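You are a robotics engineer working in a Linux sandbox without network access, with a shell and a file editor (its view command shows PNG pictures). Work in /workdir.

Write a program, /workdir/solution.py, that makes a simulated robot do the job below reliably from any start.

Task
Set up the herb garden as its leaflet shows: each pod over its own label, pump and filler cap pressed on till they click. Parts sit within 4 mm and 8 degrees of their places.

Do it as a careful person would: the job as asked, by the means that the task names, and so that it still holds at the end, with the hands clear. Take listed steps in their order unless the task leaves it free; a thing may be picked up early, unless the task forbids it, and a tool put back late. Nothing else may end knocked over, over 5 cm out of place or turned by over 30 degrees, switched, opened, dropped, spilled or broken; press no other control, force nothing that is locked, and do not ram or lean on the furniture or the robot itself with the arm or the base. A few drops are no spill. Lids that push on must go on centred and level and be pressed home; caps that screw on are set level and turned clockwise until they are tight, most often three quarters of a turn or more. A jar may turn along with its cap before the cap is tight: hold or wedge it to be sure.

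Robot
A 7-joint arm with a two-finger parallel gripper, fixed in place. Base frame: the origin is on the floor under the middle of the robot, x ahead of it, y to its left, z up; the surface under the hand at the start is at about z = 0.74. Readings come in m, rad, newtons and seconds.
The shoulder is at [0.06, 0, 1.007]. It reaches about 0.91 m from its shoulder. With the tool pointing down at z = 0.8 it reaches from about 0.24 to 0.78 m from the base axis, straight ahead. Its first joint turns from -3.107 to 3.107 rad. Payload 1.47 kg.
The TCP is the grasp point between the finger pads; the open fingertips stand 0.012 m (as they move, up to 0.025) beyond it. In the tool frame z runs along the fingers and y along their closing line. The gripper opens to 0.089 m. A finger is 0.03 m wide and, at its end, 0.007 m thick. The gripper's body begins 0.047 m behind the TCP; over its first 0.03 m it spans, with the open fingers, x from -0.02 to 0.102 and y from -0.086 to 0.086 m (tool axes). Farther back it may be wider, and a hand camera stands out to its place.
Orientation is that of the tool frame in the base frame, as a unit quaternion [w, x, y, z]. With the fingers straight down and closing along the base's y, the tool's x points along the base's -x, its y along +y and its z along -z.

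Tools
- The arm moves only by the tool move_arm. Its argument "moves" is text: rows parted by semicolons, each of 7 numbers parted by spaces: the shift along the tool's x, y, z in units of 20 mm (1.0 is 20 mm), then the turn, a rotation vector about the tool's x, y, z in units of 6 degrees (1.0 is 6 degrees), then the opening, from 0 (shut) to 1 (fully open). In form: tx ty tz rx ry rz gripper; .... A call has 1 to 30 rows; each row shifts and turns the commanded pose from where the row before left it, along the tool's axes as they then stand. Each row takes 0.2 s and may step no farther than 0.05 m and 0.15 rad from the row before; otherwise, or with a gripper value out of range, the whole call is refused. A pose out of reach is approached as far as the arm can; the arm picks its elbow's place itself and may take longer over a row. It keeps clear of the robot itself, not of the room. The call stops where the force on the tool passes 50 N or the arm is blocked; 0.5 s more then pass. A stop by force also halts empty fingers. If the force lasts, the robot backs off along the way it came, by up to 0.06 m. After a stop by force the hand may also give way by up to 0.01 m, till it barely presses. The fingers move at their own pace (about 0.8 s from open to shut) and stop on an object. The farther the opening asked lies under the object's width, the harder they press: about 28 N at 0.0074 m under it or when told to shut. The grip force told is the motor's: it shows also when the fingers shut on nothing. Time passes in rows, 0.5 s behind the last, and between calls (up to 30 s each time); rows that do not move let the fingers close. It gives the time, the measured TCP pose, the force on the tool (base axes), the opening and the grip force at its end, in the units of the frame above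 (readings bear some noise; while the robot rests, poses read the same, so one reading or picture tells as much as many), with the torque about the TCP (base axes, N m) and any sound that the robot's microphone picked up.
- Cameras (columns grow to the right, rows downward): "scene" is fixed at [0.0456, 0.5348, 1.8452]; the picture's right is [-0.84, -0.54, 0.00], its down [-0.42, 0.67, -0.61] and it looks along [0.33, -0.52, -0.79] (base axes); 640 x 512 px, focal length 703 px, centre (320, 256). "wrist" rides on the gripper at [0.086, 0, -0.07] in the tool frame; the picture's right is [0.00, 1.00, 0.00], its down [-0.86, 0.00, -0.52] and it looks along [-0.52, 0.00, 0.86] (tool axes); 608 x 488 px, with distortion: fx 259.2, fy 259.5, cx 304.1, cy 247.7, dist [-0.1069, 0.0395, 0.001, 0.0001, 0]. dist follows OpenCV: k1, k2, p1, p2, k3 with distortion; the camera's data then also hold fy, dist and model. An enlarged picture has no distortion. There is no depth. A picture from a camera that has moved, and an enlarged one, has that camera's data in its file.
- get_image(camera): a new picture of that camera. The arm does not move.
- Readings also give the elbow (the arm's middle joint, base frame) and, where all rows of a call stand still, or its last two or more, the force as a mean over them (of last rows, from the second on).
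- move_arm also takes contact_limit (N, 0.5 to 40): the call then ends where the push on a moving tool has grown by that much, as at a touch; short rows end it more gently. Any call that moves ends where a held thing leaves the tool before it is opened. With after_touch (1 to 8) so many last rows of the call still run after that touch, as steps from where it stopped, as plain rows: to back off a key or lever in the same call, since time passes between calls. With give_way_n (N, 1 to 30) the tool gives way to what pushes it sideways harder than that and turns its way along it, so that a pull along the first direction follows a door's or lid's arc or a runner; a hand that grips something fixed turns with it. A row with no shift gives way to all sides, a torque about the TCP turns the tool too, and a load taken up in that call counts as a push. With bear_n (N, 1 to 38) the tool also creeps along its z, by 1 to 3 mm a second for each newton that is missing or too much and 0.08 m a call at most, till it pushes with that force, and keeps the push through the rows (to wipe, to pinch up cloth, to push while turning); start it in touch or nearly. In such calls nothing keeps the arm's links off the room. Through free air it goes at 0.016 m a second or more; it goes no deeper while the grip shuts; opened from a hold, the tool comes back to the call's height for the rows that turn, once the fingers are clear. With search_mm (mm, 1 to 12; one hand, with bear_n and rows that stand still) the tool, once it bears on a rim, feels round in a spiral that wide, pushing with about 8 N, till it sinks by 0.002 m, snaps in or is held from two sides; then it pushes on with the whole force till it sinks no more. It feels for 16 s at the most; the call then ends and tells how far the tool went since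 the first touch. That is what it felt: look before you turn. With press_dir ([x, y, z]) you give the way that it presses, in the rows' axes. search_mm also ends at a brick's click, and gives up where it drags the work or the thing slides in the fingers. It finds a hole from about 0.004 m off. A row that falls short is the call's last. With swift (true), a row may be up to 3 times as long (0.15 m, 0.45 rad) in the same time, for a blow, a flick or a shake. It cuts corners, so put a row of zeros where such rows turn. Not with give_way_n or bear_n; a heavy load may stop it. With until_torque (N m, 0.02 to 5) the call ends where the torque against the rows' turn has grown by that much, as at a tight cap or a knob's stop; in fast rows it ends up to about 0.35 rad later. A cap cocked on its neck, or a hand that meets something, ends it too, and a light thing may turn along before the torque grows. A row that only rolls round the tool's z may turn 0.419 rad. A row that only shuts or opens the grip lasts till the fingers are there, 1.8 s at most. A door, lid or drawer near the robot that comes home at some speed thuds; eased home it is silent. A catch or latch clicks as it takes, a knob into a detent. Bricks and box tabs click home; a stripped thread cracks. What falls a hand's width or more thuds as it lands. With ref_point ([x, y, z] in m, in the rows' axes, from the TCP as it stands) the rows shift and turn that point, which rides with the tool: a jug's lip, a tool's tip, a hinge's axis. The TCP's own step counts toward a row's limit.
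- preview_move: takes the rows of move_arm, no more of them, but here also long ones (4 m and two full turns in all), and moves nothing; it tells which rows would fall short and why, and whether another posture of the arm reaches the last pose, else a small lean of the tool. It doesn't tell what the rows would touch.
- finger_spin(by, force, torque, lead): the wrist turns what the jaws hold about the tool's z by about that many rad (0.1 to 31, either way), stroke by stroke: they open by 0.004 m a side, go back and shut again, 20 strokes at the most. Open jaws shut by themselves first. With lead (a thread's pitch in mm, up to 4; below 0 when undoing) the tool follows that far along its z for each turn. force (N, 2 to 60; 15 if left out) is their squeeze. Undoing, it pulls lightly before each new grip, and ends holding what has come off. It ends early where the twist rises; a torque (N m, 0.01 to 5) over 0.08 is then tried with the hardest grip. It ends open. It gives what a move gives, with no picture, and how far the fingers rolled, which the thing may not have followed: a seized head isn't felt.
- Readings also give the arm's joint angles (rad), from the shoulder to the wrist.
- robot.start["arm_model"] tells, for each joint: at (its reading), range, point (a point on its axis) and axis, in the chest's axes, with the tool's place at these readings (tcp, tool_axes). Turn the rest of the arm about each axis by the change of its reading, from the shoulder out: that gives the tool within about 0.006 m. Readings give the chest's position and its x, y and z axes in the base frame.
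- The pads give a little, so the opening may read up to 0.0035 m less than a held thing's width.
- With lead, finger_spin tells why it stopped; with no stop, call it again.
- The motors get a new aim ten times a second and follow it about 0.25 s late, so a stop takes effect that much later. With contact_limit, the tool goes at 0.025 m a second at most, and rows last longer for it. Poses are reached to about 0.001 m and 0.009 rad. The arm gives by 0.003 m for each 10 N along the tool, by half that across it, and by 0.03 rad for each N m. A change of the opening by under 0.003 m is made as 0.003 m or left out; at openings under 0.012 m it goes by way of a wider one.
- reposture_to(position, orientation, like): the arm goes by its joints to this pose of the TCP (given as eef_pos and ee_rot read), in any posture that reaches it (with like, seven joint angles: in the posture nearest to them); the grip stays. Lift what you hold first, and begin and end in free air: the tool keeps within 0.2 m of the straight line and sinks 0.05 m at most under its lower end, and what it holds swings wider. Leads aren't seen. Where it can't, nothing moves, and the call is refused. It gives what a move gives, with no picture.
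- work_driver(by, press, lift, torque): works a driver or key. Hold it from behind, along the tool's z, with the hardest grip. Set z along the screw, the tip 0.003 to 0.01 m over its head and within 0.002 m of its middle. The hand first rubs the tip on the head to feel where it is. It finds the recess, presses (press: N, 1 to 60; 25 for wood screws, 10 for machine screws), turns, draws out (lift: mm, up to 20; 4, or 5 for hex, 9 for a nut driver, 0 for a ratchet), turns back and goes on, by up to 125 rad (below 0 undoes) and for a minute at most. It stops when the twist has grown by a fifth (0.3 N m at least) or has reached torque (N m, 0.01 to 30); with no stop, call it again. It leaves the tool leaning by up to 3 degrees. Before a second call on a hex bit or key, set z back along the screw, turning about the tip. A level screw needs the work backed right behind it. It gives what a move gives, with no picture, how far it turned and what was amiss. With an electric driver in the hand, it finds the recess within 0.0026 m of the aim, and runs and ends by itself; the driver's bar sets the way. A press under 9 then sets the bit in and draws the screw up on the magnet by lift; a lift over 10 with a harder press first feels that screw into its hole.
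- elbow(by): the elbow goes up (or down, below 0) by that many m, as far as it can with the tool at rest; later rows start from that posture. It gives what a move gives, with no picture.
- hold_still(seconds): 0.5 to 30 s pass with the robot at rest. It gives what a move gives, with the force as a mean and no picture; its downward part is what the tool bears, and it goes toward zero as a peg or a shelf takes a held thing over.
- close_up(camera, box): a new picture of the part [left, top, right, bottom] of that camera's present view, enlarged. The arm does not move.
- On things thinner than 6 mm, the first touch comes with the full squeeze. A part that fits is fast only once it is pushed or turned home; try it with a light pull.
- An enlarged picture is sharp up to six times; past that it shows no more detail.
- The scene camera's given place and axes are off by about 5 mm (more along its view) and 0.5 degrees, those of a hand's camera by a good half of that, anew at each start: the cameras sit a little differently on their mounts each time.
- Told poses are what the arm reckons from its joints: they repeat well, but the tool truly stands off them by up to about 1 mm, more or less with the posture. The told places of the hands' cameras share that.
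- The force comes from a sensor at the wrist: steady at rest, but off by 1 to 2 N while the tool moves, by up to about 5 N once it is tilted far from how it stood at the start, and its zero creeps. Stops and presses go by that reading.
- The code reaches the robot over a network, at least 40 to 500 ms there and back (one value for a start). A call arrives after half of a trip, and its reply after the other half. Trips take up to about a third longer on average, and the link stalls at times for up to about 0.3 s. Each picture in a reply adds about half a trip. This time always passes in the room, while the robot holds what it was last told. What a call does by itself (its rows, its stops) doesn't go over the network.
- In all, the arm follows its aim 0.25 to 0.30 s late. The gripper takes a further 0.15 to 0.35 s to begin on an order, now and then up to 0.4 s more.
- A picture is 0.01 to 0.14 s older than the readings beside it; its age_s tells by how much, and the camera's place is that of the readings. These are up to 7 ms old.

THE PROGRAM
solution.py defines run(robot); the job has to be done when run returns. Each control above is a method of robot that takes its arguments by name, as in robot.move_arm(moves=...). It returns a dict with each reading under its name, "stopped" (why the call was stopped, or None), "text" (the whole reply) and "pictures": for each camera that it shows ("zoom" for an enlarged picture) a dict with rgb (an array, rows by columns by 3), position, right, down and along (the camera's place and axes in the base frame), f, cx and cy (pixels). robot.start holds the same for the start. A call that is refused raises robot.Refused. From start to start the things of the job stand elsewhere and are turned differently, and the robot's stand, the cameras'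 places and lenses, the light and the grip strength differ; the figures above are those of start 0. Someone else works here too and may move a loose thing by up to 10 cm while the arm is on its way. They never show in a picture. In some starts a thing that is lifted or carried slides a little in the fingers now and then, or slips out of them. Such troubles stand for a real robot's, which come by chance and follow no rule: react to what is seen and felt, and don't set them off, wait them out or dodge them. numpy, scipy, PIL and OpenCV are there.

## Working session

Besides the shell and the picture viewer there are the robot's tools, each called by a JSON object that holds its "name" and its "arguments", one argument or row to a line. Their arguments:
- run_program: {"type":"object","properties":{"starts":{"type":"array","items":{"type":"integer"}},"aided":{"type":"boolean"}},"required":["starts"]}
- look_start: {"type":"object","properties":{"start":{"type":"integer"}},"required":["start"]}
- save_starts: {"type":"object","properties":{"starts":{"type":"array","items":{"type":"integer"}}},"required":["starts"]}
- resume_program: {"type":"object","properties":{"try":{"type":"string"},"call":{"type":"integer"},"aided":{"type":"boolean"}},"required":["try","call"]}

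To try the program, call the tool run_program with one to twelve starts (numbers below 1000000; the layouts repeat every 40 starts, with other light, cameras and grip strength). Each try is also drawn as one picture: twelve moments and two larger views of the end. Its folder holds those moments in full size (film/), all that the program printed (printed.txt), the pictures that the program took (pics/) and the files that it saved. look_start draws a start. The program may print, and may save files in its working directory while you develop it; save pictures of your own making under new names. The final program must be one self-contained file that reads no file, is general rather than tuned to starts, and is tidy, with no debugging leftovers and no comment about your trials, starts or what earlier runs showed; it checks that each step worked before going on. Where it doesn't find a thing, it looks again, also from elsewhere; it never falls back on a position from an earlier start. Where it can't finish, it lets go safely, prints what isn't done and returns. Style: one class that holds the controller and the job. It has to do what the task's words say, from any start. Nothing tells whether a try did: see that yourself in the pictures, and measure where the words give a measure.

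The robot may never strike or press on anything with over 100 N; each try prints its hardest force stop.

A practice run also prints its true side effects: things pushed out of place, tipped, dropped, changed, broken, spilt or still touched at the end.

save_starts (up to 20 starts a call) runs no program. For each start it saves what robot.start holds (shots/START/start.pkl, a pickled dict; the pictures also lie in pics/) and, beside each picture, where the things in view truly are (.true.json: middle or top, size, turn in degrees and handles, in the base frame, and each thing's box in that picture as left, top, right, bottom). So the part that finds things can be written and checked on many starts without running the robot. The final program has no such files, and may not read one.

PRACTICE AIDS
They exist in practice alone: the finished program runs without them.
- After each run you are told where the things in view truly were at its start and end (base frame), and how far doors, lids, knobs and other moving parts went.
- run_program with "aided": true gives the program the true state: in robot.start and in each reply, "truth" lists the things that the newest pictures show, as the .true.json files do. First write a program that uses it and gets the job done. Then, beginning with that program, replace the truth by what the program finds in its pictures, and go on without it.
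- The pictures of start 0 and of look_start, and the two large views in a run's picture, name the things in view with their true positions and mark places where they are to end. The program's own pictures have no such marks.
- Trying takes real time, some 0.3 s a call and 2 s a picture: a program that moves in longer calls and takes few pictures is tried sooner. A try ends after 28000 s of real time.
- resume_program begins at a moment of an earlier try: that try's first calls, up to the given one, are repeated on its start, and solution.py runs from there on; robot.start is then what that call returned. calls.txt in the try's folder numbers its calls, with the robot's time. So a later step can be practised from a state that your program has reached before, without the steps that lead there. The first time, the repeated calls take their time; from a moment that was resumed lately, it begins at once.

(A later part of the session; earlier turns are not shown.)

```bash
cd /workdir && cat src/e_plan.py src/f_job.py
```

```text
    # ---- Choosing grips ----

    def obstacles(self, but=None):
        """All that is known to be in the hand's way, but for one part and what is held."""
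        if self.bench is None:
            return ROBOT_COLUMN + [UNEXPLORED]
        fixed = [BOARD, TABLE, STAND_BLOCK] + placed(self.leaflet, LEAFLET)
        solids = ROBOT_COLUMN + placed(self.bench, fixed)
        for part in self.parts:
            if part is not but and part is not self.held and part.frame is not None:
                solids += placed(part.frame, SHAPES[part.kind].solids)
        return solids

    def costs(self, tools, width, play, solids, least=0.001):
        """How bad tool poses are for taking or leaving a part; endless where the hand cannot go."""
        shape = balls(hand_solids(width, width + 2 * play))
        costs = np.full(len(tools), np.inf)
        free = np.flatnonzero(self.gaps(tools, shape, placed(self.bench, [TABLE])).min(1) > least)
        if len(free):
            gaps = np.min([self.gaps(tools[free] @ pose(-back * UP), shape, solids)
                           for back in (0, 0.025, 0.05)], 0)
            free, gaps = free[gaps.min(1) > least], gaps[gaps.min(1) > least]
        if len(free):
            joints, room = self.postures(tools[free])
            room = np.minimum(room, self.postures(tools[free] @ pose(-0.05 * UP))[1] + 0.05)
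            arm = self.arm_clearance(joints, solids[len(ROBOT_COLUMN):])
            beside = self.gaps(tools[free], shape, placed(self.bench, SURROUNDINGS))
            costs[free] = (((1 - np.minimum(gaps / 0.012, 1)) ** 2).sum(1)
                           + (np.minimum(beside / 0.022, 0) ** 2).sum(1) + 5 * np.maximum(0.35 - room, 0)
                           + (1 + tools[free, 2, 2]) + np.where((room > 0.03) & (arm > 0.01), 0, np.inf))
        for bump in self.bumps:
            costs += 4 * np.exp(-(norm(tools[:, :3, 3] - bump[:3, 3], axis=1) / 0.02) ** 2
                                - (norm(tools[:, :3, 2] - bump[:3, 2], axis=1) / 0.4) ** 2)
        return costs

    def way(self, part, hold, frame, drops=(0,), in_hand=None):
        """The cheapest tool pose for a grip on a part at a pose, and from how high it would be let go."""
        tool = hold.tool if in_hand is None else inv(in_hand)
        options = [(frame @ spin(turn) @ tool, drop) for turn in SHAPES[part.kind].turns for drop in drops]
        play, least = 0.002, 0.001 if in_hand is None else -0.001
        if frame is part.frame:
            play, least = (0.002, -0.003) if hold.rough else (0.005, 0.001)
        costs = self.costs(np.array([raised(*option) for option in options]), hold.width, play,
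                           self.obstacles(part), least)
        costs += np.array([drop / 0.015 for _, drop in options])
        tool, drop = options[costs.argmin()]
        return Record(cost=hold.cost / 2 + costs.min(), hold=hold, tool=tool, drop=drop)

    def plan(self, part, seat, drops):
        """The cheapest way to take a part so that it can be left at a seat."""
        best = Record(cost=np.inf)
        for hold in SHAPES[part.kind].grips:
            if hold.cost + 1 > best.cost:
                break
            way = self.way(part, hold, part.frame)
            if way.cost < best.cost:
                way.cost += self.way(part, hold, seat, drops).cost
                best = min(best, way, key=lambda option: option.cost)
        return best

    def free_places(self, part):
        """Two places on the board with much room round them and within easy reach."""
        places = carry(self.bench, np.mgrid[-0.2:0.09:0.02, -0.32:0.33:0.02, 0:1].reshape(3, -1).T)
        merit = (np.minimum(distance(places + 0.01 * UP, above_board(self.obstacles(part))), 0.12)
                 - 0.3 * np.maximum(abs(norm(places[:, :2], axis=1) - 0.48) - 0.1, 0))
        first = places[merit.argmax()]
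        return first, places[np.where(norm(places - first, axis=1) > 0.12, merit, -1).argmax()]

    def detour(self, part, seat, drops, grips):
        """The cheapest way to put a part down elsewhere, from where new grips get it to its seat."""
        shape = SHAPES[part.kind]
        takes = [way for hold in grips if (way := self.way(part, hold, part.frame)).cost < np.inf]
        if not takes:
            return Record(cost=np.inf)
        takes = sorted(takes, key=lambda way: way.cost)[:40]
        rests = [np.eye(4), pose(turn=turn_of(part.frame))]
        rests += [spin(yaw) @ pitch(90 if len(shape.turns) > 1 else 0) for yaw in range(0, 360, 45)]
        stages = [grounded(part.kind, pose(place) @ rest @ pose(-shape.middle), BOARD_LEVEL)
                  for place, rest in product(self.free_places(part), rests)]
        holds = {id(hold): hold for hold in shape.grips + [way.hold for way in takes]}
        table = {key: np.array([self.way(part, hold, stage).cost for stage in stages])
                 for key, hold in holds.items()}
        onward = np.min([table[id(hold)] + self.way(part, hold, seat, drops).cost
                         for hold in shape.grips], 0)
        hops = np.min([np.add.outer(table[id(hold)], table[id(hold)]) for hold in shape.grips], 0)
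        for _ in range(2):
            onward = np.minimum(onward, 1 + np.hypot(hops, onward).min(1))
        costs = 1 + np.hypot([way.cost + table[id(way.hold)] for way in takes], onward)
        take, stage = np.unravel_index(costs.argmin(), costs.shape)
        return Record(cost=costs.min(), hold=takes[take].hold, tool=takes[take].tool, stage=stages[stage])

    def choose(self, part, seat, step):
        """How to take a part: straight to its seat, by a detour or, at worst, with a rough grip."""
        shape, way = SHAPES[part.kind], self.plan(part, seat, step.drops)
        if way.cost > 5 + 3 * step.detours:
            way = min(way, self.detour(part, seat, step.drops, shape.grips), key=lambda option: option.cost)
        if way.cost == np.inf:
            way = self.detour(part, seat, step.drops, rough_grips(shape, part.frame))
        return way

    def viewpoint(self, part, views):
        """A tool pose with a clear view of a part, from another side than the views so far."""
        shape, solids = SHAPES[part.kind], self.obstacles(part)
        middle, edges = carry(part.frame, shape.middle), carry(part.frame, shape.edges[::3, :3])
        options = product(range(0, 360, 30), (0, 20, -20, 40, -40), shape.radius + np.array([0.06, 0.13]))
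        tools = np.array([pose(middle) @ spin(yaw) @ pitch(lean) @ DOWN @ pose((-0.02, 0, -back))
                          for yaw, lean, back in options])
        eyes = (tools @ CAMERA)[:, :3, 3]
        costs = self.costs(tools, self.opening, 0, self.obstacles()) + 4 * norm(eyes - middle, axis=1)
        costs += 0.15 * norm(turn_of(inv(self.tool) @ tools), axis=1)
        fingers = finger_solids(self.opening)
        costs += [5 * hidden(edges, eye, solids + placed(tool, fingers)).mean()
                  for tool, eye in zip(tools, eyes)]
        for view in views:
            parallax = np.cross(unit(eyes - middle), unit(view.told[:3, 3] - middle)) @ part.frame[:3, :3]
            costs += 8 * np.maximum(0.6 - norm(parallax @ shape.long_axes, axis=1), 0)
        if costs.min() == np.inf:
            raise Setback(f"no view of the {part.kind}")
        return tools[costs.argmin()]

    # ---- Looking round ----

    def look_down(self, area, eye, aim, heading):
        """A wide view from high above, given the camera's place and its aim on a level."""
        eye, aim = carry(area, [(*eye, 0.39), (*aim, 0)])
        tools = np.array([pose(place, swing(-UP, unit(aim - place))) @ spin(heading) @ pitch(16) @ DOWN
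                          @ pose(-CAMERA[:3, 3]) for place in np.linspace(eye, (0.45, 0, eye[2]), 25)])
        self.travel(tools[np.minimum(self.postures(tools)[1], 0.15).argmax()], FULL_OPENING)
        return self.photograph(carry(self.tool @ CAMERA, [(-0.62, -0.8, 1), (0.62, 0.2, 1)]))

    def find_tank(self):
        """Looks down on one stretch of the table after another till the tank shows."""
        for x, y in ((0.53, -0.17), (0.5, 0.1), (0.42, -0.42), (0.4, 0.35), (0.53, -0.1)):
            area = pose((x, y, BOARD_LEVEL))
            views = [self.look_down(area, (-0.05, 0), (0, 0), 90)]
            frame = self.outlines("tank", views, area)[0]
            if self.judge("tank", [frame], views, []).quality > 0.6:
                self.bench = self.tank.frame = frame
                return
        raise Setback("the tank is not to be seen")

    def sweep(self):
        """Wide views of the bench, spaced anew each time; the first two face each other over the tank."""
        rows, offsets = ([], []), next(self.spacings) * np.arange(-2, 3)
        for row, (x, aim, way, heading) in zip(rows, ((-0.16, -0.07, 1, 90), (0.03, -0.01, -1, 270))):
            for y in way * offsets:
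                with suppress(Setback):
                    row.append(self.look_down(self.bench, (x, y), (aim, 1.1 * y), heading))
            row.sort(key=lambda view: abs(carry(inv(self.bench), view.told[:3, 3])[1]))
        if min(map(len, rows)) < 2:
            raise Setback("the bench cannot be looked over")
        return rows[0][:1] + rows[1] + rows[0][1:]

    def get_bearings(self):
        """Finds the tank, calibrates the camera on it, and finds the parts and the labels."""
        self.correction = np.eye(4)
        self.find_tank()
        wide, near = self.sweep(), []
        self.balance_colours(wide)
        for x, heading in ((-0.05, 315), (0, 225), (0, 135), (-0.05, 45)):
            with suppress(Setback):
                self.travel(self.within_reach(self.bench @ pose((x, 0, 0.14)) @ spin(heading) @ DOWN))
                near.append(self.photograph(self.outline_of(self.tank)))
        frame, support = self.calibrate(self.bench, wide + near)
        if support < 0.8:
            raise Setback("the camera cannot be calibrated")
        self.bench = self.tank.frame = frame
        self.survey(wide)
        self.steps = leaflet_steps(Record(part=self.tank), self.read_labels(wide + near))
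        return True

    def survey(self, views):
        """Finds every part that is not yet in its place."""
        self.find_leaflet(views)
        loose = [(part, part.frame) for part in self.parts if not part.seated]
        for part, _ in loose:
            part.frame = None
        for part, last_seen in loose:
            part.frame = last_seen
            self.find(part, views)

    @staticmethod
    def outline_of(part):
        return carry(part.frame, SHAPES[part.kind].edges[:, :3])

    def examine(self, part, views):
        """The best fit of a part to close views, also trying other ways up than the expected one."""
        kind, solids, frames = part.kind, self.obstacles(part), [part.frame]
        if SHAPES[kind].round:
            frames += [self.seat_of(self.step) if self.over_seat(part.frame) else overturned(kind, part.frame)]
        found = self.judge(kind, frames, views, solids, (0.0025, 0.006))
        if found.support < 0.8 and SHAPES[kind].round:
            spot = carry(part.frame, SHAPES[kind].middle)
            frames = self.poses_near(kind, spot, UPRIGHT + FALLEN, views, solids)
            found = max(found, self.judge(kind, frames, views, solids), key=lambda fit: fit.quality)
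        return found

    def inspect(self, part):
        """Measures a part from close by and from two sides."""
        views, margins = [], 0.02 * np.r_[np.eye(3), -np.eye(3)]
        for _ in range(2):
            self.travel(self.viewpoint(part, views))
            views.append(self.photograph(self.outline_of(part)[:, None] + margins))
        found = self.examine(part, views)
        if found.support < 0.64 or found.quality < 0.33:
            self.false_finds.append((part.kind, carry(part.frame, SHAPES[part.kind].middle)))
            raise Setback(f"the {part.kind} is not where it was")
        part.frame = found.frame
        return views

    def seat_of(self, step, views=()):
        """A step's place, after the views have shown how far the light tank has been shoved."""
        owner = step.owner.part
        if views:
            solids = self.obstacles(owner) + self.load()
            frame, support = self.fit(owner.kind, owner.frame, views, solids, NUDGED, 0.004)
            shift = frame @ inv(owner.frame)
            for part in self.parts:
                if part.seated and support > 0.5:
                    part.frame = shift @ part.frame
        return owner.frame @ step.place

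    def load(self):
        """The solids of what the hand holds."""
        return [] if self.held is None else placed(self.tool @ self.in_hand, SHAPES[self.held.kind].solids)

    # ---- Handling ----

    def take(self, part, way):
        """Goes up to a part, looks once more, grips it and lifts it."""
        hold = way.hold
        self.bumps.append(way.tool)
        self.travel(way.tool @ pose(-0.05 * UP), hold.width + (0.004 if hold.rough else 0.01))
        self.bumps.pop()
        view = self.photograph(self.outline_of(part))
        frame, support = self.fit(part.kind, part.frame, [view], self.obstacles(part), NUDGED, 0.002,
                                  pose(carry(part.frame, hold.point)))
        if support < 0.45:
            raise Setback(f"the {part.kind} has moved")
        tool, part.frame = frame @ inv(part.frame) @ way.tool, frame
        if self.straight(tool, 0.003, contact_limit=4) and norm(self.tool[:3, 3] - tool[:3, 3]) > 0.003:
            self.bumps.append(tool)
            raise Setback(f"the hand met something by the {part.kind}")
        pinches = (0.004,) if SHAPES[part.kind].round else (0.008,)
        for pinch in (0.004, 0.008, 0.012, 0.016) if hold.rough else pinches:
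            self.set_fingers(hold.width - pinch)
            if self.squeeze > 10:
                break
        self.held, self.hold, self.taken_at = part, hold, self.tool
        self.in_hand = inv(self.tool) @ frame
        self.in_hand[1, 3] -= carry(self.in_hand, hold.point)[1]
        if not self.holding() or (abs(self.width - hold.width + 0.001) > 0.003 and not hold.rough):
            raise Setback(f"the fingers missed the {part.kind}")
        if self.straight(raised(self.tool, 0.04)):
            raise Setback(f"the {part.kind} did not come up")

    def holding(self):
        return self.squeeze > 3 and self.width > 0.003

    def check_grip(self, view):
        """Measures how the held part sits in the fingers now; it may have sunk or swivelled."""
        pivot, best = pose(carry(self.in_hand, self.hold.point)), (0, None)
        guesses = [(0.0015, 0, 0), (0.004, 0, 0), (0.003, 0.003, 0), (0.004, 0.007, 0), (0.004, -0.004, 0)]
        for span, sink, swivel in guesses + [(0.004, 0, angle) for angle in (14, -14, 30, -30)]:
            axes = self.tool @ pose(sink * UP) @ pivot @ pitch(swivel)
            frame, support = self.fit(self.held.kind, axes @ inv(pivot) @ self.in_hand, [view], [],
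                                      IN_THE_FINGERS, span, axes)
            if support > best[0] + 0.03:
                best = support, frame
            if best[0] > 0.88:
                break
        if best[0] < 0.4:
            raise Setback(f"the {self.held.kind} is not held as it should be")
        self.in_hand = inv(self.tool) @ best[1]

    @staticmethod
    def nearest_turn(kind, frame, to):
        """Of the poses in which a part looks the same, the one that is turned least from another."""
        return max((frame @ spin(turn) for turn in SHAPES[kind].turns),
                   key=lambda option: np.trace(option.T[:3, :3] @ to[:3, :3]))

    def lower(self, seat, drop, catch):
        """Lowers the held part, twisting it under a light push if it sticks; tells if it went in."""
        for twists in (True, False):
            height = (self.tool @ self.in_hand - seat)[2, 3]
            touched = self.straight(raised(self.tool, (drop or -0.008) - height), 0.003, contact_limit=4)
            frame = self.tool @ self.in_hand
            if not self.holding() or (frame - seat)[2, 3] < drop + catch:
                return bool(not self.holding() or touched or drop)
            if twists:
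                angle = min(SHAPES[self.held.kind].twist, 12 if tilt_of(self.tool @ DOWN) < 20 else 4)
                self.send([raised(frame, -0.003) @ spin(angle * share) @ inv(self.in_hand)
                           for share in (0, 0.5, 1, 0.5, 0, -0.5, -1, -0.5) * 2 + (0,)], rests=1)
        return False

    def insert(self, part, step):
        """Puts the held part in its place; where it catches, lifts it, looks again and feels beside."""
        shape = SHAPES[part.kind]
        for nudge in ((0, 0), (0, 0), (1.5, 0), (-1.5, 0), (0, 1.2), (0, -1.2), (3, 0), (-3, 0)):
            seat = self.seat_of(step)
            way = self.way(part, self.hold, seat, step.drops, self.in_hand)
            if way.cost == np.inf:
                raise Setback(f"the {part.kind} cannot be put in with this grip")
            self.travel(pose(seat[:3, :3] @ step.sight) @ raised(way.tool, step.mouth))
            around = self.outline_of(step.owner.part)
            around = around[norm(around - raised(seat, step.mouth)[:3, 3], axis=1) < shape.radius + 0.05]
            view = self.photograph(np.vstack([around, carry(self.tool @ self.in_hand, shape.edges[:, :3])]))
            self.check_grip(view)
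            seat = self.nearest_turn(part.kind, self.seat_of(step, [view]), self.tool @ self.in_hand)
            aim = pose(unit(self.tool[:3, :2].T * (1, 1, 0)).T @ nudge / 1000) @ seat
            self.straight(raised(aim, step.mouth + 0.005) @ inv(self.in_hand), rests=1)
            self.centre(self.in_hand[:3, 3], aim[:3, 3], step.play)
            if self.lower(aim, way.drop, step.catch):
                part.frame = seat
                self.release()
                return
            self.straight(raised(self.tool, 0.03))
        raise Setback(f"the {part.kind} does not go in")

    def release(self):
        """Opens the fingers a little and draws them back."""
        self.set_fingers(self.hold.width + 0.006)
        self.held = None
        self.straight(self.tool @ pose(-0.05 * UP))

    def put_down(self, tool):
        """Leaves the held part on what lies under a tool pose."""
        self.travel(raised(tool, 0.03))
        self.straight(raised(tool, -0.002), 0.003, contact_limit=4)
        self.held.frame = self.tool @ self.in_hand
        self.release()

    def press(self, part, step):
        """Presses a part home with the fingertips till it clicks."""
        opening, top = step.press
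        tools = np.array([pose(carry(part.frame, top * UP) + tip_reach(opening) * UP) @ spin(yaw) @ DOWN
                          for yaw in range(0, 360, 15)])
        tool = tools[self.costs(tools, opening, 0, self.obstacles(part)).argmin()]
        self.travel(raised(tool, 0.012), opening)
        rest, pushed = self.force, np.zeros(3)
        self.straight(raised(tool, -0.003), 0.003, contact_limit=3)
        for _ in range(24):
            push = self.force - rest
            if self.clicked or push[2] > HARDEST_PRESS - 1:
                break
            shift = np.r_[0.00015 * push[:2], -min(0.0025, 0.0005 * (HARDEST_PRESS - push[2]))]
            pushed += shift
            if self.send([pose(shift) @ self.tool], rests=1):
                break
        self.send([pose(-share * pushed) @ self.tool for share in (0.25, 0.5, 0.75, 1)], rests=1)
        self.straight(raised(self.tool, 0.05))

    def let_go(self):
        """Puts back what the hand still holds, or else sets it down on the spot, and draws clear."""
        if self.held is None:
            self.straight(self.within_reach(self.tool @ pose(-0.03 * UP)))
            return
        if self.holding():
            with suppress(Setback):
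                self.put_down(self.taken_at)
                return
        if self.holding():
            self.straight(raised(self.tool, BOARD_LEVEL - self.tool[2, 3]), 0.005, contact_limit=4)
        self.held.frame = grounded(self.held.kind, self.tool @ self.in_hand, BOARD_LEVEL)
        self.release()

    # ---- The job ----

    def sits(self, part, seat):
        """Whether a part, as last measured, is in its seat."""
        error = inv(seat) @ self.nearest_turn(part.kind, part.frame, seat)
        return (norm(error[:2, 3]) < 0.004 and abs(error[2, 3]) < 0.003 and tilt_of(error) < 7
                and (SHAPES[part.kind].round or abs(turn_of(error)[2]) < 0.12))

    def advance(self):
        """Does the next thing that the present step needs; tells whether the step is done."""
        step, seat = self.step, self.seat_of(self.step)
        loose = [part for part in self.parts
                 if part.kind == step.kind and not part.seated and part.frame is not None]
        if not loose:
            raise Setback(f"no {step.kind} is to be seen")
        part = min(loose, key=lambda part: norm(part.frame[:3, 3] - seat[:3, 3]))
        if not (step.press and self.clicked):
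            views = self.inspect(part)
            if norm(part.frame[:3, 3] - seat[:3, 3]) < 0.02:
                seat = self.seat_of(step, views)
            if step.press and any(self.sits(part, raised(seat, proud)) for proud in (0, 0.003)):
                self.press(part, step)
                return False
        if self.clicked if step.press else self.sits(part, seat):
            part.frame, part.seated, step.part = seat, True, part
            return True
        step.doubted = self.over_seat(part.frame) and not step.doubted
        if step.doubted:
            return False
        way = self.choose(part, seat, step)
        if way.cost == np.inf:
            raise Setback(f"the hand cannot get at the {part.kind}")
        self.take(part, way)
        if hasattr(way, "stage"):
            step.detours += 1
            self.put_down(self.way(part, way.hold, way.stage, (0,), self.in_hand).tool)
        else:
            self.insert(part, step)
        return False

    def persist(self, action, attempts):
        """Repeats an action till it tells that it is done; after a setback, looks round first."""
        trouble = None
        for _ in range(attempts):
            try:
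                if trouble:
                    self.let_go()
                if trouble and self.step:
                    self.survey(self.sweep())
                trouble = None
                if action():
                    return
            except (Setback, self.robot.Refused) as error:
                trouble = error
                print(f"Looking again: {trouble}.")
        raise Setback(trouble or "a part does not stay in its place")

    def run(self):
        """Does the whole job, or as much of it as can be done in order."""
        try:
            self.persist(self.get_bearings, 4)
            for self.step in self.steps:
                self.clicked = False
                self.persist(self.advance, 20)
            print("The herb garden is set up.")
        except Setback as trouble:
            left = [part.kind for part in self.parts if not part.seated]
            print(f"Stopped: {trouble}. Not in place: {', '.join(left)}.")
            self.let_go()
        self.straight(self.within_reach(raised(self.tool, 0.05)))


def run(robot):
    HerbGarden(robot).run()
```

```bash
cd /workdir && sed -n 95,132p src/b_parts.py; cat dev/hook_log.py; cat dev/resume.sh; cat dev/off.py
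```

```text
         rectangle((-0.0515, 0.0515), (-0.1465, 0.1465), 0.0595, -1),
         rectangle((-0.055, 0.055), (-0.15, 0.15), 0, spacing=0.02),
         rectangle((0.0627, 0.0813), (-0.0093, 0.0093), 0.06, -1),
         rectangle((0.054, 0.09), (-0.018, 0.018), 0.06)[:15], circle(0.0105, 0.03, -1, *CUP, 20)], WHITE),
    "deck": angular(
        [box((-0.0505, 0.0505), (-0.1455, 0.1455), (0, 0.006)), drum(0.012, (0, 0.014), *NECK),
         box((-0.0435, -0.0365), (-0.03, 0.01), (0, 0.026))],
        [rectangle((-0.0505, 0.0505), (-0.1455, 0.1455), 0.006), circle(0.009, 0.014, -1, *NECK, 24),
         circle(0.005, 0.006, 0, *CUP, 12)] + [circle(0.0208, 0.006, 0, 0, y, 30) for y in HOLES],
        GREY_GREEN,
        [grip((-0.04, -0.01, height), 0.007, 0.007, lean, turn=turn, cost=cost)
         for height, cost in ((0.017, 0), (0.021, 0.6)) for turn in (90, 270)
         for lean in (0, 15, -15, 30, -30)], twist=0.7),
    "lamp": angular(
        [box(*sides) for sides in LAMP_BLOCKS],
        [rectangle(xs, ys, z, spacing=min(0.008, ys[1] / 4)) for xs, ys, zs in LAMP_BLOCKS[::2] for z in zs]
        + [line((-0.053, y, z), (-0.015, y, z)) for y, z in product(*LAMP_BLOCKS[1][1:])], WHITE,
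        [grip(point, width, 0.005, lean, side, turn + flip, cost)
         for point, width, turn, cost in (((-0.034, 0, 0.0085), 0.024, 0, 0), ((0, 0, 0.021), 0.029, 0, 3),
                                          *(((-0.073, y, 0.0095), 0.039, 90, 35 * abs(y))
                                            for y in (0.032, -0.032, 0.065, -0.065, 0.09, -0.09)))
         for flip in (0, 180)
         for lean, side in ((0, 0), *((sign * lean, sign * side) for sign in (1, -1) for lean, side in
                                      ((10, 0.002), (18, 0.011), (30, 0.011), (45, 0.012), (60, 0.012))))]),
    "post": angular(
        [box((-0.009, 0.009), (-0.009, 0.009), (0.001, 0.188))],
        [rectangle((-half, half), (-half, half), z, spacing=0.0015)
         for half, z in ((0.009, 0.001), (0.009, 0.188), (0.0075, 0.19))]
        + [line((x, y, 0), (x, y, 0.19), count=16) for x, y in product((-0.009, 0.009), repeat=2)], OFF_WHITE,
        [grip((0, 0, 0.175), 0.018, 0.015)] + leaning_grips(0.17, 0.018), range(0, 360, 90)),
    "pump": turned([(15, 0.4), (15, 26), (13, 28), (4, 28), (4, 36)],
                   [(15, 0.4), (15, 26), (13, 28), (4, 36)], BLACK,
                   [grip((0, 0, 0.02), 0.03, 0.008)] + leaning_grips(0.02, 0.03)),
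    "float": turned([(8.8, 0), (9.8, 2), (9.8, 26), (3, 31), (3, 74.5), (0.9, 78)],
                    [(8.8, 0), (9.8, 2), (9.8, 26), (3, 74.5), (0.9, 78)], RED,
                    [grip((0, 0, 0.07), 0.006, 0.007)] + leaning_grips(0.07, 0.006)
                    + leaning_grips(0.018, 0.0196, 1.0)),
    "basket": turned([(15, 0), (20, 38.5), (26, 38.5), (26, 40), (20, 40), (20, 50)],


# ======== dev hook ========
exec(r'''
import pickle,time,traceback
KIND={'level float':'float','planter deck':'deck','grow basket':'basket','basil pod':'basil','sage pod':'sage','dill pod':'dill','sprouting dome':'dome','lamp post':'post','grow lamp':'lamp','water pump':'pump','filler cap':'cap','planter tank':'tank'}
HH={'pump':.036,'float':.078,'deck':.026,'basket':.05,'dome':.031,'cap':.016,'post':.19,'lamp':.028,'tank':.06}
def centre_of(kind,frame): return carry(frame,[{'lamp':-.039,'tank':.0175}.get(kind,0),0,HH.get(kind,.055)/2])
def run(robot):
    np.set_printoptions(suppress=True,linewidth=200)
    L=open('log.txt','w'); S=Record(truth=robot.start.get('truth') or [],last=robot.start,meta=[],stack=[],t0=time.time(),n=0,judged=[])
    def log(*a): print(*a,file=L,flush=True)
    def err(kind,frame,axes=np.eye(4)):
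        if frame is None: return 'NONE'
        T=[t for t in S.truth if KIND.get(t['name'])==kind]; c=centre_of(kind,frame)
        if not T: return f't{tilt_of(frame):.1f}'
        t=min(T,key=lambda t:norm(c-t['centre'])); y=''
        if kind in('deck','lamp','tank','post'): y=f" yaw{(np.degrees(np.arctan2(frame[1,0],frame[0,0]))-t['yaw']-90+45)%90-45:.1f}"
        return f"e{((c-t['centre'])@axes[:3,:3]*1e3).round(1)} t{tilt_of(frame):.1f}/{t['tilt']}{y}"
    class R:
        Refused=robot.Refused; start=robot.start
        def __getattr__(s,name):
            def call(**k):
                r=getattr(robot,name)(**k); S.n+=1
                if r.get('truth'): S.truth=r['truth']
                if name=='move_arm': S.last=r
                if r.get('heard') and 'press' in S.stack: log('      press',np.round(r['eef_pos'],4),'F',np.round(r['wrist_force'],1),'T',np.round(r['wrist_torque'],2),'w',r['width'],r['gripper_force'])
                if name=='move_arm' and 'out of reach' in r['text']: log('      REACH call',S.n,S.stack[-1:],'q',np.round(r['joint angles'],2),np.round(r['eef_pos'],3),[l for l in r['text'].splitlines() if 'reach' in l][0][48:200])
                if r.get('heard'): log('      HEARD',r['heard'],'call',S.n)
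                if r.get('stopped') and 'as much as' not in r['stopped']: log('      stop:',r['stopped'][:70],r['wrist_force'],'call',S.n,S.stack[-1:])
                return r
            return call
    RES=globals().get('RESUME')
    if RES:
        run_,call_=list(RES.items())[0]; D=pickle.load(open(f'/workdir/runs/{run_}/meta.pkl','rb')); now=robot.start; R.start=D['start']; S.n=call_
    j=HerbGarden(R())
    if RES:
        m=[m for m in D['meta'] if m['call']<=call_][-1]; j.note(now); j.opening=j.width if j.width<.088 else FULL_OPENING
        j.correction,j.balance,j.bench,j.leaflet=m['correction'],m['balance'],m['bench'],m['leaflet']; j.parts=[Record(**p) for p in m['parts']]; j.tank=j.parts[0]
        steps=leaflet_steps(Record(part=j.tank),HERBS)
        for st in steps:
            c=[p for p in j.parts if p.kind==st.kind and p.seated]
            if st.owner.part is None or not c: continue
            p=min(c,key=lambda p:norm((p.frame-j.seat_of(st))[:3,3]))
            if norm((p.frame-j.seat_of(st))[:3,3])<.01: st.part=p
        j.steps=[st for st in steps if st.part is None][:globals().get('COUNT',99)]; j.get_bearings=lambda: True; j.step=j.steps[0]
        if m['held']:
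            j.held=min([p for p in j.parts if p.kind==m['held'] and not p.seated and p.frame is not None],key=lambda p:norm((p.frame-j.seat_of(j.step))[:3,3])); j.in_hand=m['in_hand']; j.hold=Record(**m['hold']); j.opening=j.hold.width-(.004 if SHAPES[m['held']].round else .008); j.taken_at=j.held.frame@inv(j.in_hand)
    def wrap_(name,after):
        f=getattr(j,name)
        def g(*a,**k):
            S.stack.append(name)
            try: r=f(*a,**k)
            except Setback as e:
                if name=='advance' or name=='get_bearings': log('  !!SETBACK',e,'call',S.n)
                raise
            finally: S.stack.pop()
            after(r,*a,**k); return r
        setattr(j,name,g)
    def fitted(r,kind,*a,**k): S.fit=r; S.fits=getattr(S,'fits',[])[-8:]+[round(r[1],2)]
    def judged(r,*a,**k): S.judged.append(r)
    def shot(v,*a):
        S.judged=[]
        S.meta.append(dict(call=S.n,tag='/'.join(S.stack[1:]),tool=j.tool.copy(),w=j.width,joints=j.joints,truth=S.truth,held=j.held and j.held.kind,in_hand=j.in_hand,hold=j.hold and vars(j.hold),correction=j.correction,balance=j.balance,bench=j.bench,leaflet=j.leaflet,parts=[dict(vars(p)) for p in j.parts]))
    wrap_('fit',fitted); wrap_('judge',judged); wrap_('photograph',shot)
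    wrap_('calibrate',lambda r,*a: log('calib',round(r[1],2),(j.correction[:3,3]*1e3).round(1),np.degrees(turn_of(j.correction)).round(2),r[0][:3,3].round(4)))
    def found(r,part,views):
        keep=S.truth; S.truth=sum([m['truth'] for m in S.meta[-14:]],[]); log('  find',part.kind,f'q{r.quality:.2f}',err(part.kind,part.frame)); S.truth=keep
    wrap_('find',found)
    wrap_('find_leaflet',lambda r,v: log('  leaflet',j.leaflet[:3,3].round(3),np.degrees(turn_of(j.leaflet)[2]).round(1),'views',len(v)))
    wrap_('get_bearings',lambda r: log('labels',[x.kind for x in j.steps[6:9]],f'{time.time()-S.t0:.0f}s'))
    wrap_('inspect',lambda r,p: log('  inspect',p.kind,[f'q{x.quality:.2f} s{x.support:.2f}' for x in S.judged],err(p.kind,p.frame),'call',S.n))
    wrap_('plan',lambda r,*a: log('  plan',round(r.cost,1),r.cost<np.inf and (round(r.hold.cost,2),round(tilt_of(r.tool@DOWN)))))
    wrap_('detour',lambda r,*a: log('  detour',round(r.cost,1),r.cost<np.inf and (round(r.hold.cost,2),round(tilt_of(r.tool@DOWN)),round(tilt_of(r.stage)))))
    wrap_('take',lambda r,p,w: log('  took s',S.fits[-1],'w',j.width,j.squeeze,'call',S.n))
    wrap_('check_grip',lambda r,v: log('  grip s',S.fits[-1],err(j.held.kind,j.tool@j.in_hand,j.tool),'vs plan',(carry(j.in_hand,j.hold.point)-carry(inv(j.hold.tool),j.hold.point)).round(4)*1e3,np.degrees(swing(inv(j.hold.tool)[:3,2],j.in_hand[:3,2])).round(1)))
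    wrap_('seat_of',lambda r,st,views=(): views and log('  owner s',S.fits[-1],err(st.owner.part.kind,st.owner.part.frame)))
    def moved(r,goal,stride=.02,**k):
        if stride==.003 and j.held is not None and S.stack[-1]=='lower': log('  down to',round(((j.tool@j.in_hand)[2,3]-j.seat_of(j.step)[2,3])*1e3,1),'F',j.force.round(1))
        if stride==.003 and r and S.stack[-1]=='take': log('  approach stop',((inv(j.tool)@goal)[:3,3]*1e3).round(1),'F',j.force.round(1),'call',S.n)
    wrap_('straight',moved)
    f_=j.raise_elbow
    def re_(): q=j.joints; f_(); log('  elbow',q.round(2),'->',j.joints.round(2),'call',S.n)
    j.raise_elbow=re_
    for name in ('insert','press','let_go','sweep','put_down','advance','lower'): wrap_(name,lambda *a:None)
    DR=dict(globals().get('DROPS',{})); rng=np.random.default_rng(int(1e6*abs(R.start['pictures']['scene']['position'][0]))); go_=j.go
    def go(goal,opening):
        if j.held is not None and 'let_go' not in S.stack and rng.random()<DR.get(j.held.kind,0):
            DR[j.held.kind]=0; route=j.clear_route(goal,opening); cut=int(rng.integers(0,len(route))); o=j.opening
            if cut: j.send(route[:cut],opening)
            j.set_fingers(j.width+.012); j.set_fingers(o); log('  DROPPED',j.held.kind,cut,len(route),j.tool[:3,3].round(3),'call',S.n); return 'left the tool'
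        return go_(goal,opening)
    j.go=go
    pers=j.persist
    def persist(act,n):
        if j.step: log('==',j.step.kind,'call',S.n,f"sim {S.last['time_s']:.0f}s real {time.time()-S.t0:.0f}s cpu {time.process_time():.0f}s")
        pers(act,min(n,globals().get('TRIES',99)))
    j.persist=persist
    S.stack.append('top')
    try: globals()['experiment'](j,log) if 'experiment' in globals() else j.run()
    except Exception: log(traceback.format_exc()); print('CRASH')
    finally:
        log('end call',S.n,f'{time.time()-S.t0:.0f}s'); pickle.dump(dict(meta=S.meta,start={k:v for k,v in robot.start.items()}),open('meta.pkl','wb'))
''')
#!/bin/bash
# resume.sh run call [count of steps] [tries]: solution.py that goes on from that call of that run (nothing held)
cd /workdir; dev/build.sh log; echo "RESUME={'$1':$2}; COUNT=${3:-99}; TRIES=${4:-99}" >> solution.py
import sys,time; sys.path.insert(0,'/workdir/dev')
from data import *
from plot import *
exec(''.join(open('/workdir/src/'+f+'.py').read() for f in 'a_head b_parts b_class c_motion d_vision e_plan f_job'.split())); exec(open('/workdir/dev/truth.py').read())
np.set_printoptions(suppress=True,linewidth=170)
def views_of(j,shots):
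    V=[]
    for s in shots:
        j.tool=s['tool']; j.width=s['w']; v=j.view_of(s); v.name=s['name']; v.raw=s['rgb']; V.append(v)
    return V
def setup(n,finger=False):
    d=survey(n); j=HerbGarden(Record(start=d['start'])); V=views_of(j,[s for s in d['shots'][1:] if finger or 'f' not in s['name']]); j.balance_colours(V); return d,j,V
def overlay(j,v,items,solids=(),crop=None,size=(456,366),span=.0008):
    P=[]
    for kind,frame in items:
        m=j.measure(v,kind,frame,list(solids),span)
        P+=[(p,abs(o)<1.5*(.0003+.6*px),sd) for p,o,px,sd in zip(j.pixels(v,m[:,:3]),m[:,6],m[:,7],m[:,8])]
    im=Image.fromarray(v.raw); b=(0,0,*im.size)
    if crop and P:
        q=np.array([p[0] for p in P]); c=(q.min(0)+q.max(0))/2; h=max(np.ptp(q,axis=0)*[size[1]/size[0],1])/2*crop+3; w=h*size[0]/size[1]; b=(c[0]-w,c[1]-h,c[0]+w,c[1]+h)
    im=im.transform(size,Image.EXTENT,b,Image.BICUBIC); dr=ImageDraw.Draw(im); k=size[0]/(b[2]-b[0])
    for p,ok,sd in P:
        u,w=(p+.5-b[:2])*k; dr.rectangle([u-1,w-1,u,w],fill=((0,255,0) if sd else (0,255,255)) if ok else (255,0,255))
    return im
def label(im,t): ImageDraw.Draw(im).text((2,2),t,fill=(255,0,255)); return im
def calibrated(n):
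    d,j,V=setup(n); T=d['tank']
    F,q=j.calibrate(T,[V[i] for i in (1,4,0,2,3,5)]); j.bench=F
    j.tank.frame=F
    return d,j,V,q
import json,pickle,glob
def load(run,pick=lambda m:True):
    run=sorted(glob.glob(f'/workdir/runs/{run}*'),key=len)[0]; D=pickle.load(open(run+'/meta.pkl','rb')); j=HerbGarden(Record(start=D['start'])); V=[]
    files=sorted(glob.glob(run+'/pics/*_zoom.png'),key=lambda f:int(f.split('/')[-1].split('_')[0]))[-len(D['meta']):]
    last=D['meta'][-1]; j.correction,j.balance,j.bench=last['correction'],last['balance'],last['bench']
    for f,m in zip(files,D['meta']):
        if not pick(m): continue
        p=json.load(open(f[:-3]+'json')); p['rgb']=np.array(Image.open(f).convert('RGB')); j.tool=m['tool']; j.width=m['w']
        v=j.view_of(p); v.m=m; v.raw=p['rgb']; v.name=f"{m['call']} {m['tag'].split('/')[-1]}"; V.append(v)
    return j,V
def restore(j,v):
    m=v.m; j.parts=[Record(**p) for p in m['parts']]; j.tank=j.parts[0]; j.tool=m['tool']; j.width=m['w']; j.in_hand=m['in_hand']; j.hold=m['hold'] and Record(**m['hold'])
    j.held=min([p for p in j.parts if p.kind==m['held'] and not p.seated and p.frame is not None],key=lambda p:0) if m['held'] else None
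```

```bash
cd /workdir && cat /tmp/t53.py; ls runs | tail -20; grep -n "== post" -A140 runs/034_start60/log.txt | cut -c1-190 | grep -v "find \(dome\|basket\)" | head -150
```

```text
exec(open('/workdir/dev/off.py').read())
def calviews(run):
    j,V=load(run,lambda m:m['tag'].startswith('get_bearings'))
    wide=[v for v in V if 'sweep' in v.m['tag']][-10:]; near=[v for v in V if v.m['call']>wide[-1].m['call']]
    B=wide[0].m['bench']; j.bench=j.tank.frame=B; j.correction=np.eye(4)
    wide=sorted(wide,key=lambda view: abs(carry(inv(B), view.told[:3, 3])[1])); j.balance_colours(wide)
    T=[t['centre'] for v in V for t in v.m['truth'] if t['name']=='planter tank'][0]
    return j,B,wide+near,np.array(T)-(.0175,0,.03)
if __name__=='__main__':
  for run in sys.argv[1:]:
    j,B,V,T=calviews(run); e=lambda F:((F[:3,3]-T)*1e3).round(1)
    first,second=(j.outlines('tank',[v],B)[0] for v in V[:2]); print(run,'bench',e(B),[v.m['call'] for v in V[:2]],e(first),e(second),np.degrees([turn_of(first)[2],turn_of(second)[2]]).round(1))
    tank = pose((second - first)[:3, 3] / 2) @ first
    rays = unit(carry(inv(V[0].told), [carry(frame, 0.06 * UP) for frame in (first, tank)]))
    j.correction = j.correction @ pose(turn=swing(*rays))
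    for used, span in ((V[:2], 0.004), (V, 0.004), (V, 0.002),(V,.006),(V,.002)):
        tank, s = j.fit("tank", tank, used, [], LEVEL, span, calibrate=True); print('  ',round(s,2),e(tank),(j.correction[:3,3]*1e3).round(1),np.degrees(turn_of(j.correction)).round(2))
027_start47
028_start51
029_start53
030_start48
031_start48
032_start48
033_start20
033_start21
033_start22
033_start23
033_start24
033_start25
034_start60
034_start61
034_start62
034_start63
034_start82
034_start83
034_start88
034_start92
167:== post call 402 sim 1024s real 1522s cpu 217s
168-  inspect post ['q0.84 s0.84'] e[ 0.1  0.2 -0.4] t0.1/0 yaw-0.2 call 406
169-  plan 0.0 (0.0, 0)
170-  took s 0.92 w 0.0179 20.0 call 411
171-      stop: stopped in row 5: the held thing left the tool; the commanded pose is  [0.8, 0.3, 0.3] call 412 ['insert']
172-  !!SETBACK the arm did not get there (stopped in row 5: the held thing left the tool; the commanded pose is now the measured one) call 412
173-  elbow [-0.31 -0.26  0.8   2.02 -0.12  1.21  2.12] -> [ 0.52 -0.06  0.08  1.42 -0.3   1.72  2.14] call 426
174-  leaflet [ 0.182  0.03  -0.008] 3.0 views 10
175-  find post q0.73 e[-0.6  0.3 -0.8] t97.5/98 yaw0.9
176-  find lamp q0.93 e[-0.1  1.   0. ] t0.2/0 yaw0.1
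177-  inspect post ['q0.79 s0.90'] e[-1.1  0.1  0.3] t98.1/98 yaw3.1 call 442
178-  plan 4.6 (2.84, 7)
179-  elbow [-0.24  0.77 -0.76  1.25  0.84  1.48  1.05] -> [-0.78  0.48 -0.02  0.66  0.39  2.06  1.47] call 444
180-  took s 0.73 w 0.0179 19.1 call 450
181-  grip s 0.57 e[-0.5  0.   3.4] t4.7/2 yaw0.2 vs plan [0.4 0.  1.5] [-0.   4.5  0.1]
182-  owner s 0.43 e[-0.1  0.  -0.4] t0.1/0 yaw-0.1
183-  down to 38.4 F [ 1.2  0.  -0.4]
184-  down to 38.3 F [1.4 0.  0.2]
185-  grip s 0.5 e[-0.9  0.1  5.2] t0.9/3 yaw-0.1 vs plan [0.4 0.1 2.2] [ 0.   5.2 -0.2]
186-  owner s 0.31 e[-0.1  0.  -0.4] t0.1/0 yaw-0.1
187-  down to 38.5 F [ 1.   0.2 -0.2]
188-  down to 38.2 F [ 1.1 -0.3 -0.1]
189-  grip s 0.57 e[-0.9  0.2  6.2] t0.5/4 yaw-0.7 vs plan [ 0.5 -0.   2.4] [ 0.1  4.7 -0.4]
190-  owner s 0.44 e[-0.1  0.  -0.4] t0.1/0 yaw-0.1
191-  down to 38.3 F [1.1 0.4 0. ]
192-  down to 38.2 F [ 1.  -0.2  0.2]
193-  grip s 0.54 e[-1.4 -0.1  4.3] t1.2/4 yaw-0.0 vs plan [0.6 0.3 1.4] [ 0.1  3.5 -0.4]
194-  owner s 0.47 e[-0.1  0.  -0.4] t0.1/0 yaw-0.1
195-  down to 37.9 F [ 0.8  0.1 -0.7]
196-  down to 37.7 F [ 1.   0.5 -0.1]
197-  grip s 0.58 e[-1.6  0.1  5.8] t0.4/3 yaw0.2 vs plan [0.5 0.1 2.7] [ 0.1  3.2 -0.5]
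198-  owner s 0.36 e[-0.1  0.  -0.4] t0.1/0 yaw-0.1
199-  down to 38.3 F [ 1.   0.1 -0.6]
200-  down to 37.6 F [ 0.9  0.  -0.1]
201-  grip s 0.74 e[ 11.5  -0.1 -22.7] t26.1/3 yaw0.1 vs plan [-0.6  0.2  5.2] [  0.1 -23.   -0.2]
202-  owner s 0.17 e[-0.1  0.  -0.4] t0.1/0 yaw-0.1
203-      stop: stopped in row 17: the arm was blocked (hand on something outside); th [1.4, 0.3, -1.3] call 505 ['straight']
204-  down to 7.8 F [ 1.4  0.3 -1.3]
205-      stop: stopped in row 3: the arm was blocked (hand on something outside); the [1.5, 0.5, -0.7] call 507 ['straight']
206-  !!SETBACK the post is not where it was call 511
207-  elbow [-0.04  0.05  0.81  1.78 -0.34  1.32  2.45] -> [ 0.76  0.19  0.02  1.11 -0.31  1.82  2.3 ] call 524
208-  leaflet [ 0.184  0.03  -0.008] 3.0 views 10
209-  find post q0.71 e[-0.1  1.7 -0. ] t62.6/63 yaw0.1
210-  find lamp q0.95 e[ 0.1  0.5 -0.8] t0.3/0 yaw0.1
211-  inspect post ['q0.72 s0.88'] e[-0.1  0.6 -0.6] t62.9/63 yaw1.2 call 540
212-  plan 0.8 (0.0, 63)
213-  elbow [ 0.46  0.45 -0.91  1.78  0.66  0.82  2.41] -> [-0.31  0.39 -0.03  0.9   0.13  1.52  2.82] call 542
214-  took s 0.9 w 0.0179 20.4 call 549
215-      stop: stopped in row 5: the held thing left the tool; the commanded pose is  [1.1, 0.0, -0.4] call 550 ['insert']
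216-  !!SETBACK the arm did not get there (stopped in row 5: the held thing left the tool; the commanded pose is now the measured one) call 550
217-  elbow [-0.09 -0.07  0.75  1.88 -0.26  1.27  2.33] -> [ 0.66  0.08  0.05  1.26 -0.3   1.77  2.24] call 565
218-  leaflet [ 0.184  0.03  -0.008] 3.0 views 10
219-  find post q0.57 e[ 157.9 -198.6  -12.4] t86.8/63 yaw33.1
220-  find lamp q0.96 e[-0.2  0.7 -0.4] t0.3/0 yaw0.0
221-  !!SETBACK the post is not where it was call 581
222-  elbow [-0.21  0.86 -0.6   1.2   1.16  0.82  1.96] -> [-0.61  0.57 -0.01  0.79  0.41  1.21  2.49] call 584
223-  elbow [-0.37 -0.35  0.73  2.11 -0.07  1.17  1.98] -> [ 0.47 -0.15  0.03  1.52 -0.31  1.68  2.06] call 595
224-  leaflet [ 0.182  0.03  -0.008] 3.0 views 10
225-  find post q0.67 e[ 119.5 -340.1   80.8] t36.3/90 yaw7.1
226-  find lamp q0.89 e[-0.1  0.8 -0.6] t0.3/0 yaw0.0
227-  !!SETBACK the post is not where it was call 612
228-  elbow [ 0.1   0.94 -0.73  0.94  0.1   0.88  0.78] -> [-0.19  0.55 -0.02  0.81 -0.51  1.31  0.85] call 615
229-  elbow [-0.09 -0.21  0.62  2.02 -0.19  1.21  2.17] -> [ 0.38 -0.06  0.21  1.42 -0.3   1.71  2.14] call 627
230-  leaflet [ 0.184  0.03  -0.008] 3.0 views 10
231-  find post q0.56 e[ 115.1 -314.4   -6.3] t90.8/90 yaw1.2
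232-  find lamp q0.93 e[-0.   0.6 -0.8] t0.3/0 yaw0.1
233-  !!SETBACK the post is not where it was call 643
234-  elbow [ 0.03  0.05 -0.78  1.92 -0.12  0.78  0.92] -> [-0.71  0.09 -0.03  1.35 -0.13  1.3   0.88] call 648
235-  elbow [-0.34 -0.37  0.67  2.14 -0.07  1.16  1.93] -> [ 0.45 -0.19  0.01  1.57 -0.31  1.66  2.02] call 656
236-  leaflet [ 0.184  0.03  -0.008] 1.5 views 10
237-  find post q0.62 e[-185.7 -589.5   -2.8] t91.3/90 yaw3.2
238-  find lamp q0.95 e[-0.1  0.6 -0.6] t0.3/0 yaw0.0
239-  inspect post ['q0.59 s0.68'] e[-185.6 -590.6   -3. ] t90.8/90 yaw-8.0 call 674
240-  plan inf False
241-  detour inf False
242-  detour inf False
243-  !!SETBACK the hand cannot get at the post call 674
244-  elbow [ 0.02 -0.07 -0.69  2.02 -0.26  0.79  1.07] -> [ 0.01 -0.01 -0.67  1.46 -0.16  1.29  0.95] call 679
245-  leaflet [ 0.184  0.03  -0.008] 3.0 views 10
246-  find post q0.68 e[-272.3 -657.8    9.7] t87.0/90 yaw-11.5
247-  find lamp q0.96 e[-0.1  0.6 -0.7] t0.3/0 yaw0.1
248-  !!SETBACK the post is not where it was call 702
249-  elbow [ 0.15  0.17  0.73  1.65 -0.41  1.38  2.56] -> [ 0.83  0.33  0.    0.9  -0.3   1.88  2.34] call 715
250-  leaflet [ 0.184  0.03  -0.008] 3.0 views 10
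251-  find post q0.53 e[-402.3 -643.3   89.2] t22.1/90 yaw-30.8
252-  find lamp q0.90 e[-0.2  0.8 -0.3] t0.3/0 yaw0.0
253-  !!SETBACK the post is not where it was call 731
254-  elbow [-0.96  0.62 -0.62  1.4   1.11  1.    1.72] -> [-1.43  0.64 -0.04  0.65  0.57  1.4   2.25] call 734
255-  elbow [-0.73 -0.52  0.6   2.3   0.05  1.02  1.43] -> [ 0.   -0.32  0.01  1.73 -0.28  1.52  1.6 ] call 743
256-  leaflet [ 0.184  0.03  -0.008] 1.5 views 10
257-  find post q0.73 e[-520.7 -520.3    7.4] t85.0/90 yaw-38.8
258-  find lamp q0.92 e[-0.   0.9 -0.1] t0.2/0 yaw0.1
259-  !!SETBACK the post is not where it was call 762
260-  elbow [-0.35  0.32 -0.68  2.04 -0.74  0.65 -1.46] -> [-0.87  0.13 -0.04  1.37 -0.65  1.39 -1.91] call 765
261-  elbow [-0.34 -0.38  0.66  2.15 -0.07  1.15  1.93] -> [ 0.42 -0.19  0.03  1.57 -0.3   1.66  2.02] call 776
262-  leaflet [ 0.184  0.03  -0.008] 3.0 views 10
263-  find post q0.66 e[-540.6 -615.1   69.3] t48.8/90 yaw36.1
264-  find lamp q0.94 e[ 0.1  0.6 -0.7] t0.3/0 yaw0.1
265-  !!SETBACK the post is not where it was call 794
266-  elbow [-1.09  0.54 -0.7   1.57  1.13  1.12  1.46] -> [-1.66  0.53 -0.03  0.8   0.64  1.5   2.04] call 797
267-  elbow [-0.83 -0.56  0.68  2.3   0.13  1.02  1.38] -> [ 0.   -0.32  0.02  1.73 -0.28  1.52  1.61] call 806
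268-  leaflet [ 0.184  0.03  -0.008] 3.0 views 10
269-  find post q0.78 e[-406.9 -588.6   50.5] t60.4/90 yaw31.8
270-  find lamp q0.95 e[ 0.1  0.6 -0.5] t0.3/0 yaw0.1
271-  !!SETBACK the post is not where it was call 826
272-  elbow [-0.56  0.84 -0.74  1.07  0.25  1.2   0.96] -> [-0.91  0.42 -0.05  0.82 -0.3   1.75  1.07] call 829
273-  elbow [-0.52 -0.42  0.85  2.12  0.02  1.16  1.9 ] -> [ 0.47 -0.16  0.03  1.53 -0.3   1.67  2.06] call 839
274-  leaflet [ 0.184  0.03  -0.008] 3.0 views 10
275-  find post q0.58 e[-319.1 -553.4   82.7] t32.7/90 yaw-16.2
276-  find lamp q0.90 e[-0.1  0.9 -0.4] t0.3/0 yaw0.1
277-  !!SETBACK the post is not where it was call 857
278-  elbow [-0.66  0.39 -0.62  1.76  1.05  0.74  1.78] -> [-1.2   0.29 -0.05  1.2   0.5   1.13  2.33] call 860
279-  elbow [-0.58 -0.5   0.74  2.22  0.06  1.11  1.71] -> [ 0.35 -0.25 -0.    1.63 -0.31  1.62  1.91] call 871
280-  leaflet [ 0.184  0.03  -0.008] 3.0 views 10
281-  find post q0.66 e[-386.4 -504.3   67.9] t45.7/90 yaw39.7
282-  find lamp q0.93 e[-0.1  0.8 -0.5] t0.3/0 yaw0.0
283-  !!SETBACK the post is not where it was call 888
284-  elbow [-0.14  0.04 -0.62  1.92 -0.13  0.78  0.93] -> [-0.69  0.08 -0.05  1.37 -0.12  1.28  0.88] call 893
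285-  elbow [-0.34 -0.37  0.67  2.14 -0.08  1.16  1.94] -> [ 0.44 -0.18  0.03  1.56 -0.31  1.66  2.02] call 901
286-  leaflet [ 0.182  0.03  -0.008] 3.0 views 10
287-  find post q0.63 e[-474.9 -577.4   32. ] t71.9/90 yaw-32.3
288-  find lamp q0.94 e[-0.1  0.6 -0.6] t0.3/0 yaw0.0
289-  !!SETBACK the post is not where it was call 918
290-  elbow [-0.07 -0.07  0.73  1.89 -0.26  1.26  2.34] -> [ 0.72  0.07 -0.01  1.26 -0.3   1.76  2.25] call 931
291-  leaflet [ 0.184  0.03  -0.008] 1.5 views 10
292-  find post q0.56 e[-408.  -596.5   50.8] t63.3/90 yaw29.3
293-  find lamp q0.95 e[-0.   0.6 -0.6] t0.2/0 yaw0.1
294-  !!SETBACK the post is not where it was call 947
295-  elbow [-0.47  0.99 -1.06  1.01  0.56  1.28  0.83] -> [-0.92  0.46 -0.04  0.75 -0.31  1.77  1.05] call 950
296-  elbow [-0.52 -0.41  0.85  2.12  0.02  1.16  1.9 ] -> [ 0.49 -0.15  0.02  1.52 -0.31  1.68  2.06] call 960
297-  leaflet [ 0.184  0.03  -0.008] 3.0 views 10
298-  find post q0.58 e[-431.8  601.7   91.3] t21.0/90 yaw-13.7
299-  find lamp q0.89 e[-0.2  0.8 -0.1] t0.3/0 yaw0.0
300-  elbow [ 0.34  0.42  0.9   1.58 -0.34  1.31 -0.29] -> [ 1.04  0.38  0.05  0.78 -0.02  1.98 -0.49] call 978
301-  !!SETBACK the post is not where it was call 981
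302-  elbow [ 0.17 -0.22 -0.69  2.12 -0.42  0.86  1.29] -> [-0.52 -0.13 -0.03  1.58 -0.18  1.32  1.05] call 987
303-  elbow [-0.24 -0.24  0.74  2.02 -0.15  1.21  2.14] -> [ 0.49 -0.06  0.11  1.42 -0.3   1.72  2.14] call 997
304-  leaflet [ 0.184  0.03  -0.008] 3.0 views 10
305-  find post q0.64 e[-427.9  442.5   84.9] t28.5/90 yaw37.6
306-  find lamp q0.92 e[ 0.1  0.9 -0.4] t0.2/0 yaw0.1
307-  !!SETBACK the post is not where it was call 1013
```

```bash
cd /workdir && for f in runs/0{17,18,24,25,34}_*/log.txt; do awk -v f=$(echo $f|cut -d/ -f2) '/^== /{k=$2} /stop:.*left the tool/{printf "%s %s %s %s %s %s\n", f,k,$4,$5,$(NF-1),$NF}' $f; done; grep -H "Looking" runs/033_*/printed.txt | cut -c1-170 | head -60
```

```text
017_start13 sage row 14: 369 ['insert']
024_start14 basket row 3: 167 ['straight']
024_start16 pump row 5: 68 ['press']
024_start17 pump row 5: 70 ['press']
024_start50 basket row 8: 161 ['insert']
024_start6 pump row 4: 47 ['insert']
024_start6 dome row 22: 403 ['insert']
024_start9 pump row 5: 72 ['press']
025_start51 pump row 3: 98 ['straight']
025_start51 pump row 3: 172 ['straight']
025_start51 pump row 24: 258 ['put_down']
025_start52 basil row 12: 392 ['insert']
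025_start52 dome row 13: 538 ['insert']
025_start52 dome row 23: 576 ['put_down']
034_start60 dill row 17: 251 ['insert']
034_start60 post row 5: 412 ['insert']
034_start60 post row 5: 550 ['insert']
034_start82 cap row 7: 320 ['insert']
034_start92 pump row 5: 69 ['press']
runs/033_start22/printed.txt:Looking again: the dome is not where it was.
runs/033_start22/printed.txt:Looking again: the dome cannot be put in with this grip.
runs/033_start22/printed.txt:Looking again: the dome is not where it was.
runs/033_start22/printed.txt:Looking again: the dome is not where it was.
runs/033_start22/printed.txt:Looking again: the dome is not where it was.
runs/033_start22/printed.txt:Looking again: the dome is not where it was.
runs/033_start22/printed.txt:Looking again: the dome is not where it was.
runs/033_start22/printed.txt:Looking again: the dome does not go in.
runs/033_start23/printed.txt:Looking again: the pump is not where it was.
```

```bash
cd /workdir && cat dev/show.py; python3 dev/show.py 034_start60 452 460 468 476 484 495 2>&1 | tail -3
```

```text
exec(open('/workdir/dev/off.py').read())
# show.py run call call ... : the pictures taken at these calls
calls=[int(c) for c in sys.argv[2:]]; j,V=load(sys.argv[1],lambda m:m['call'] in calls)
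tile([label(Image.fromarray(v.raw).resize((456,366)),v.name) for v in V],3)
for v in V: print(v.name,v.m['w'],v.m['tool'][:3,3].round(3))
460 insert 0.0179 [ 0.681 -0.097  1.01 ]
```

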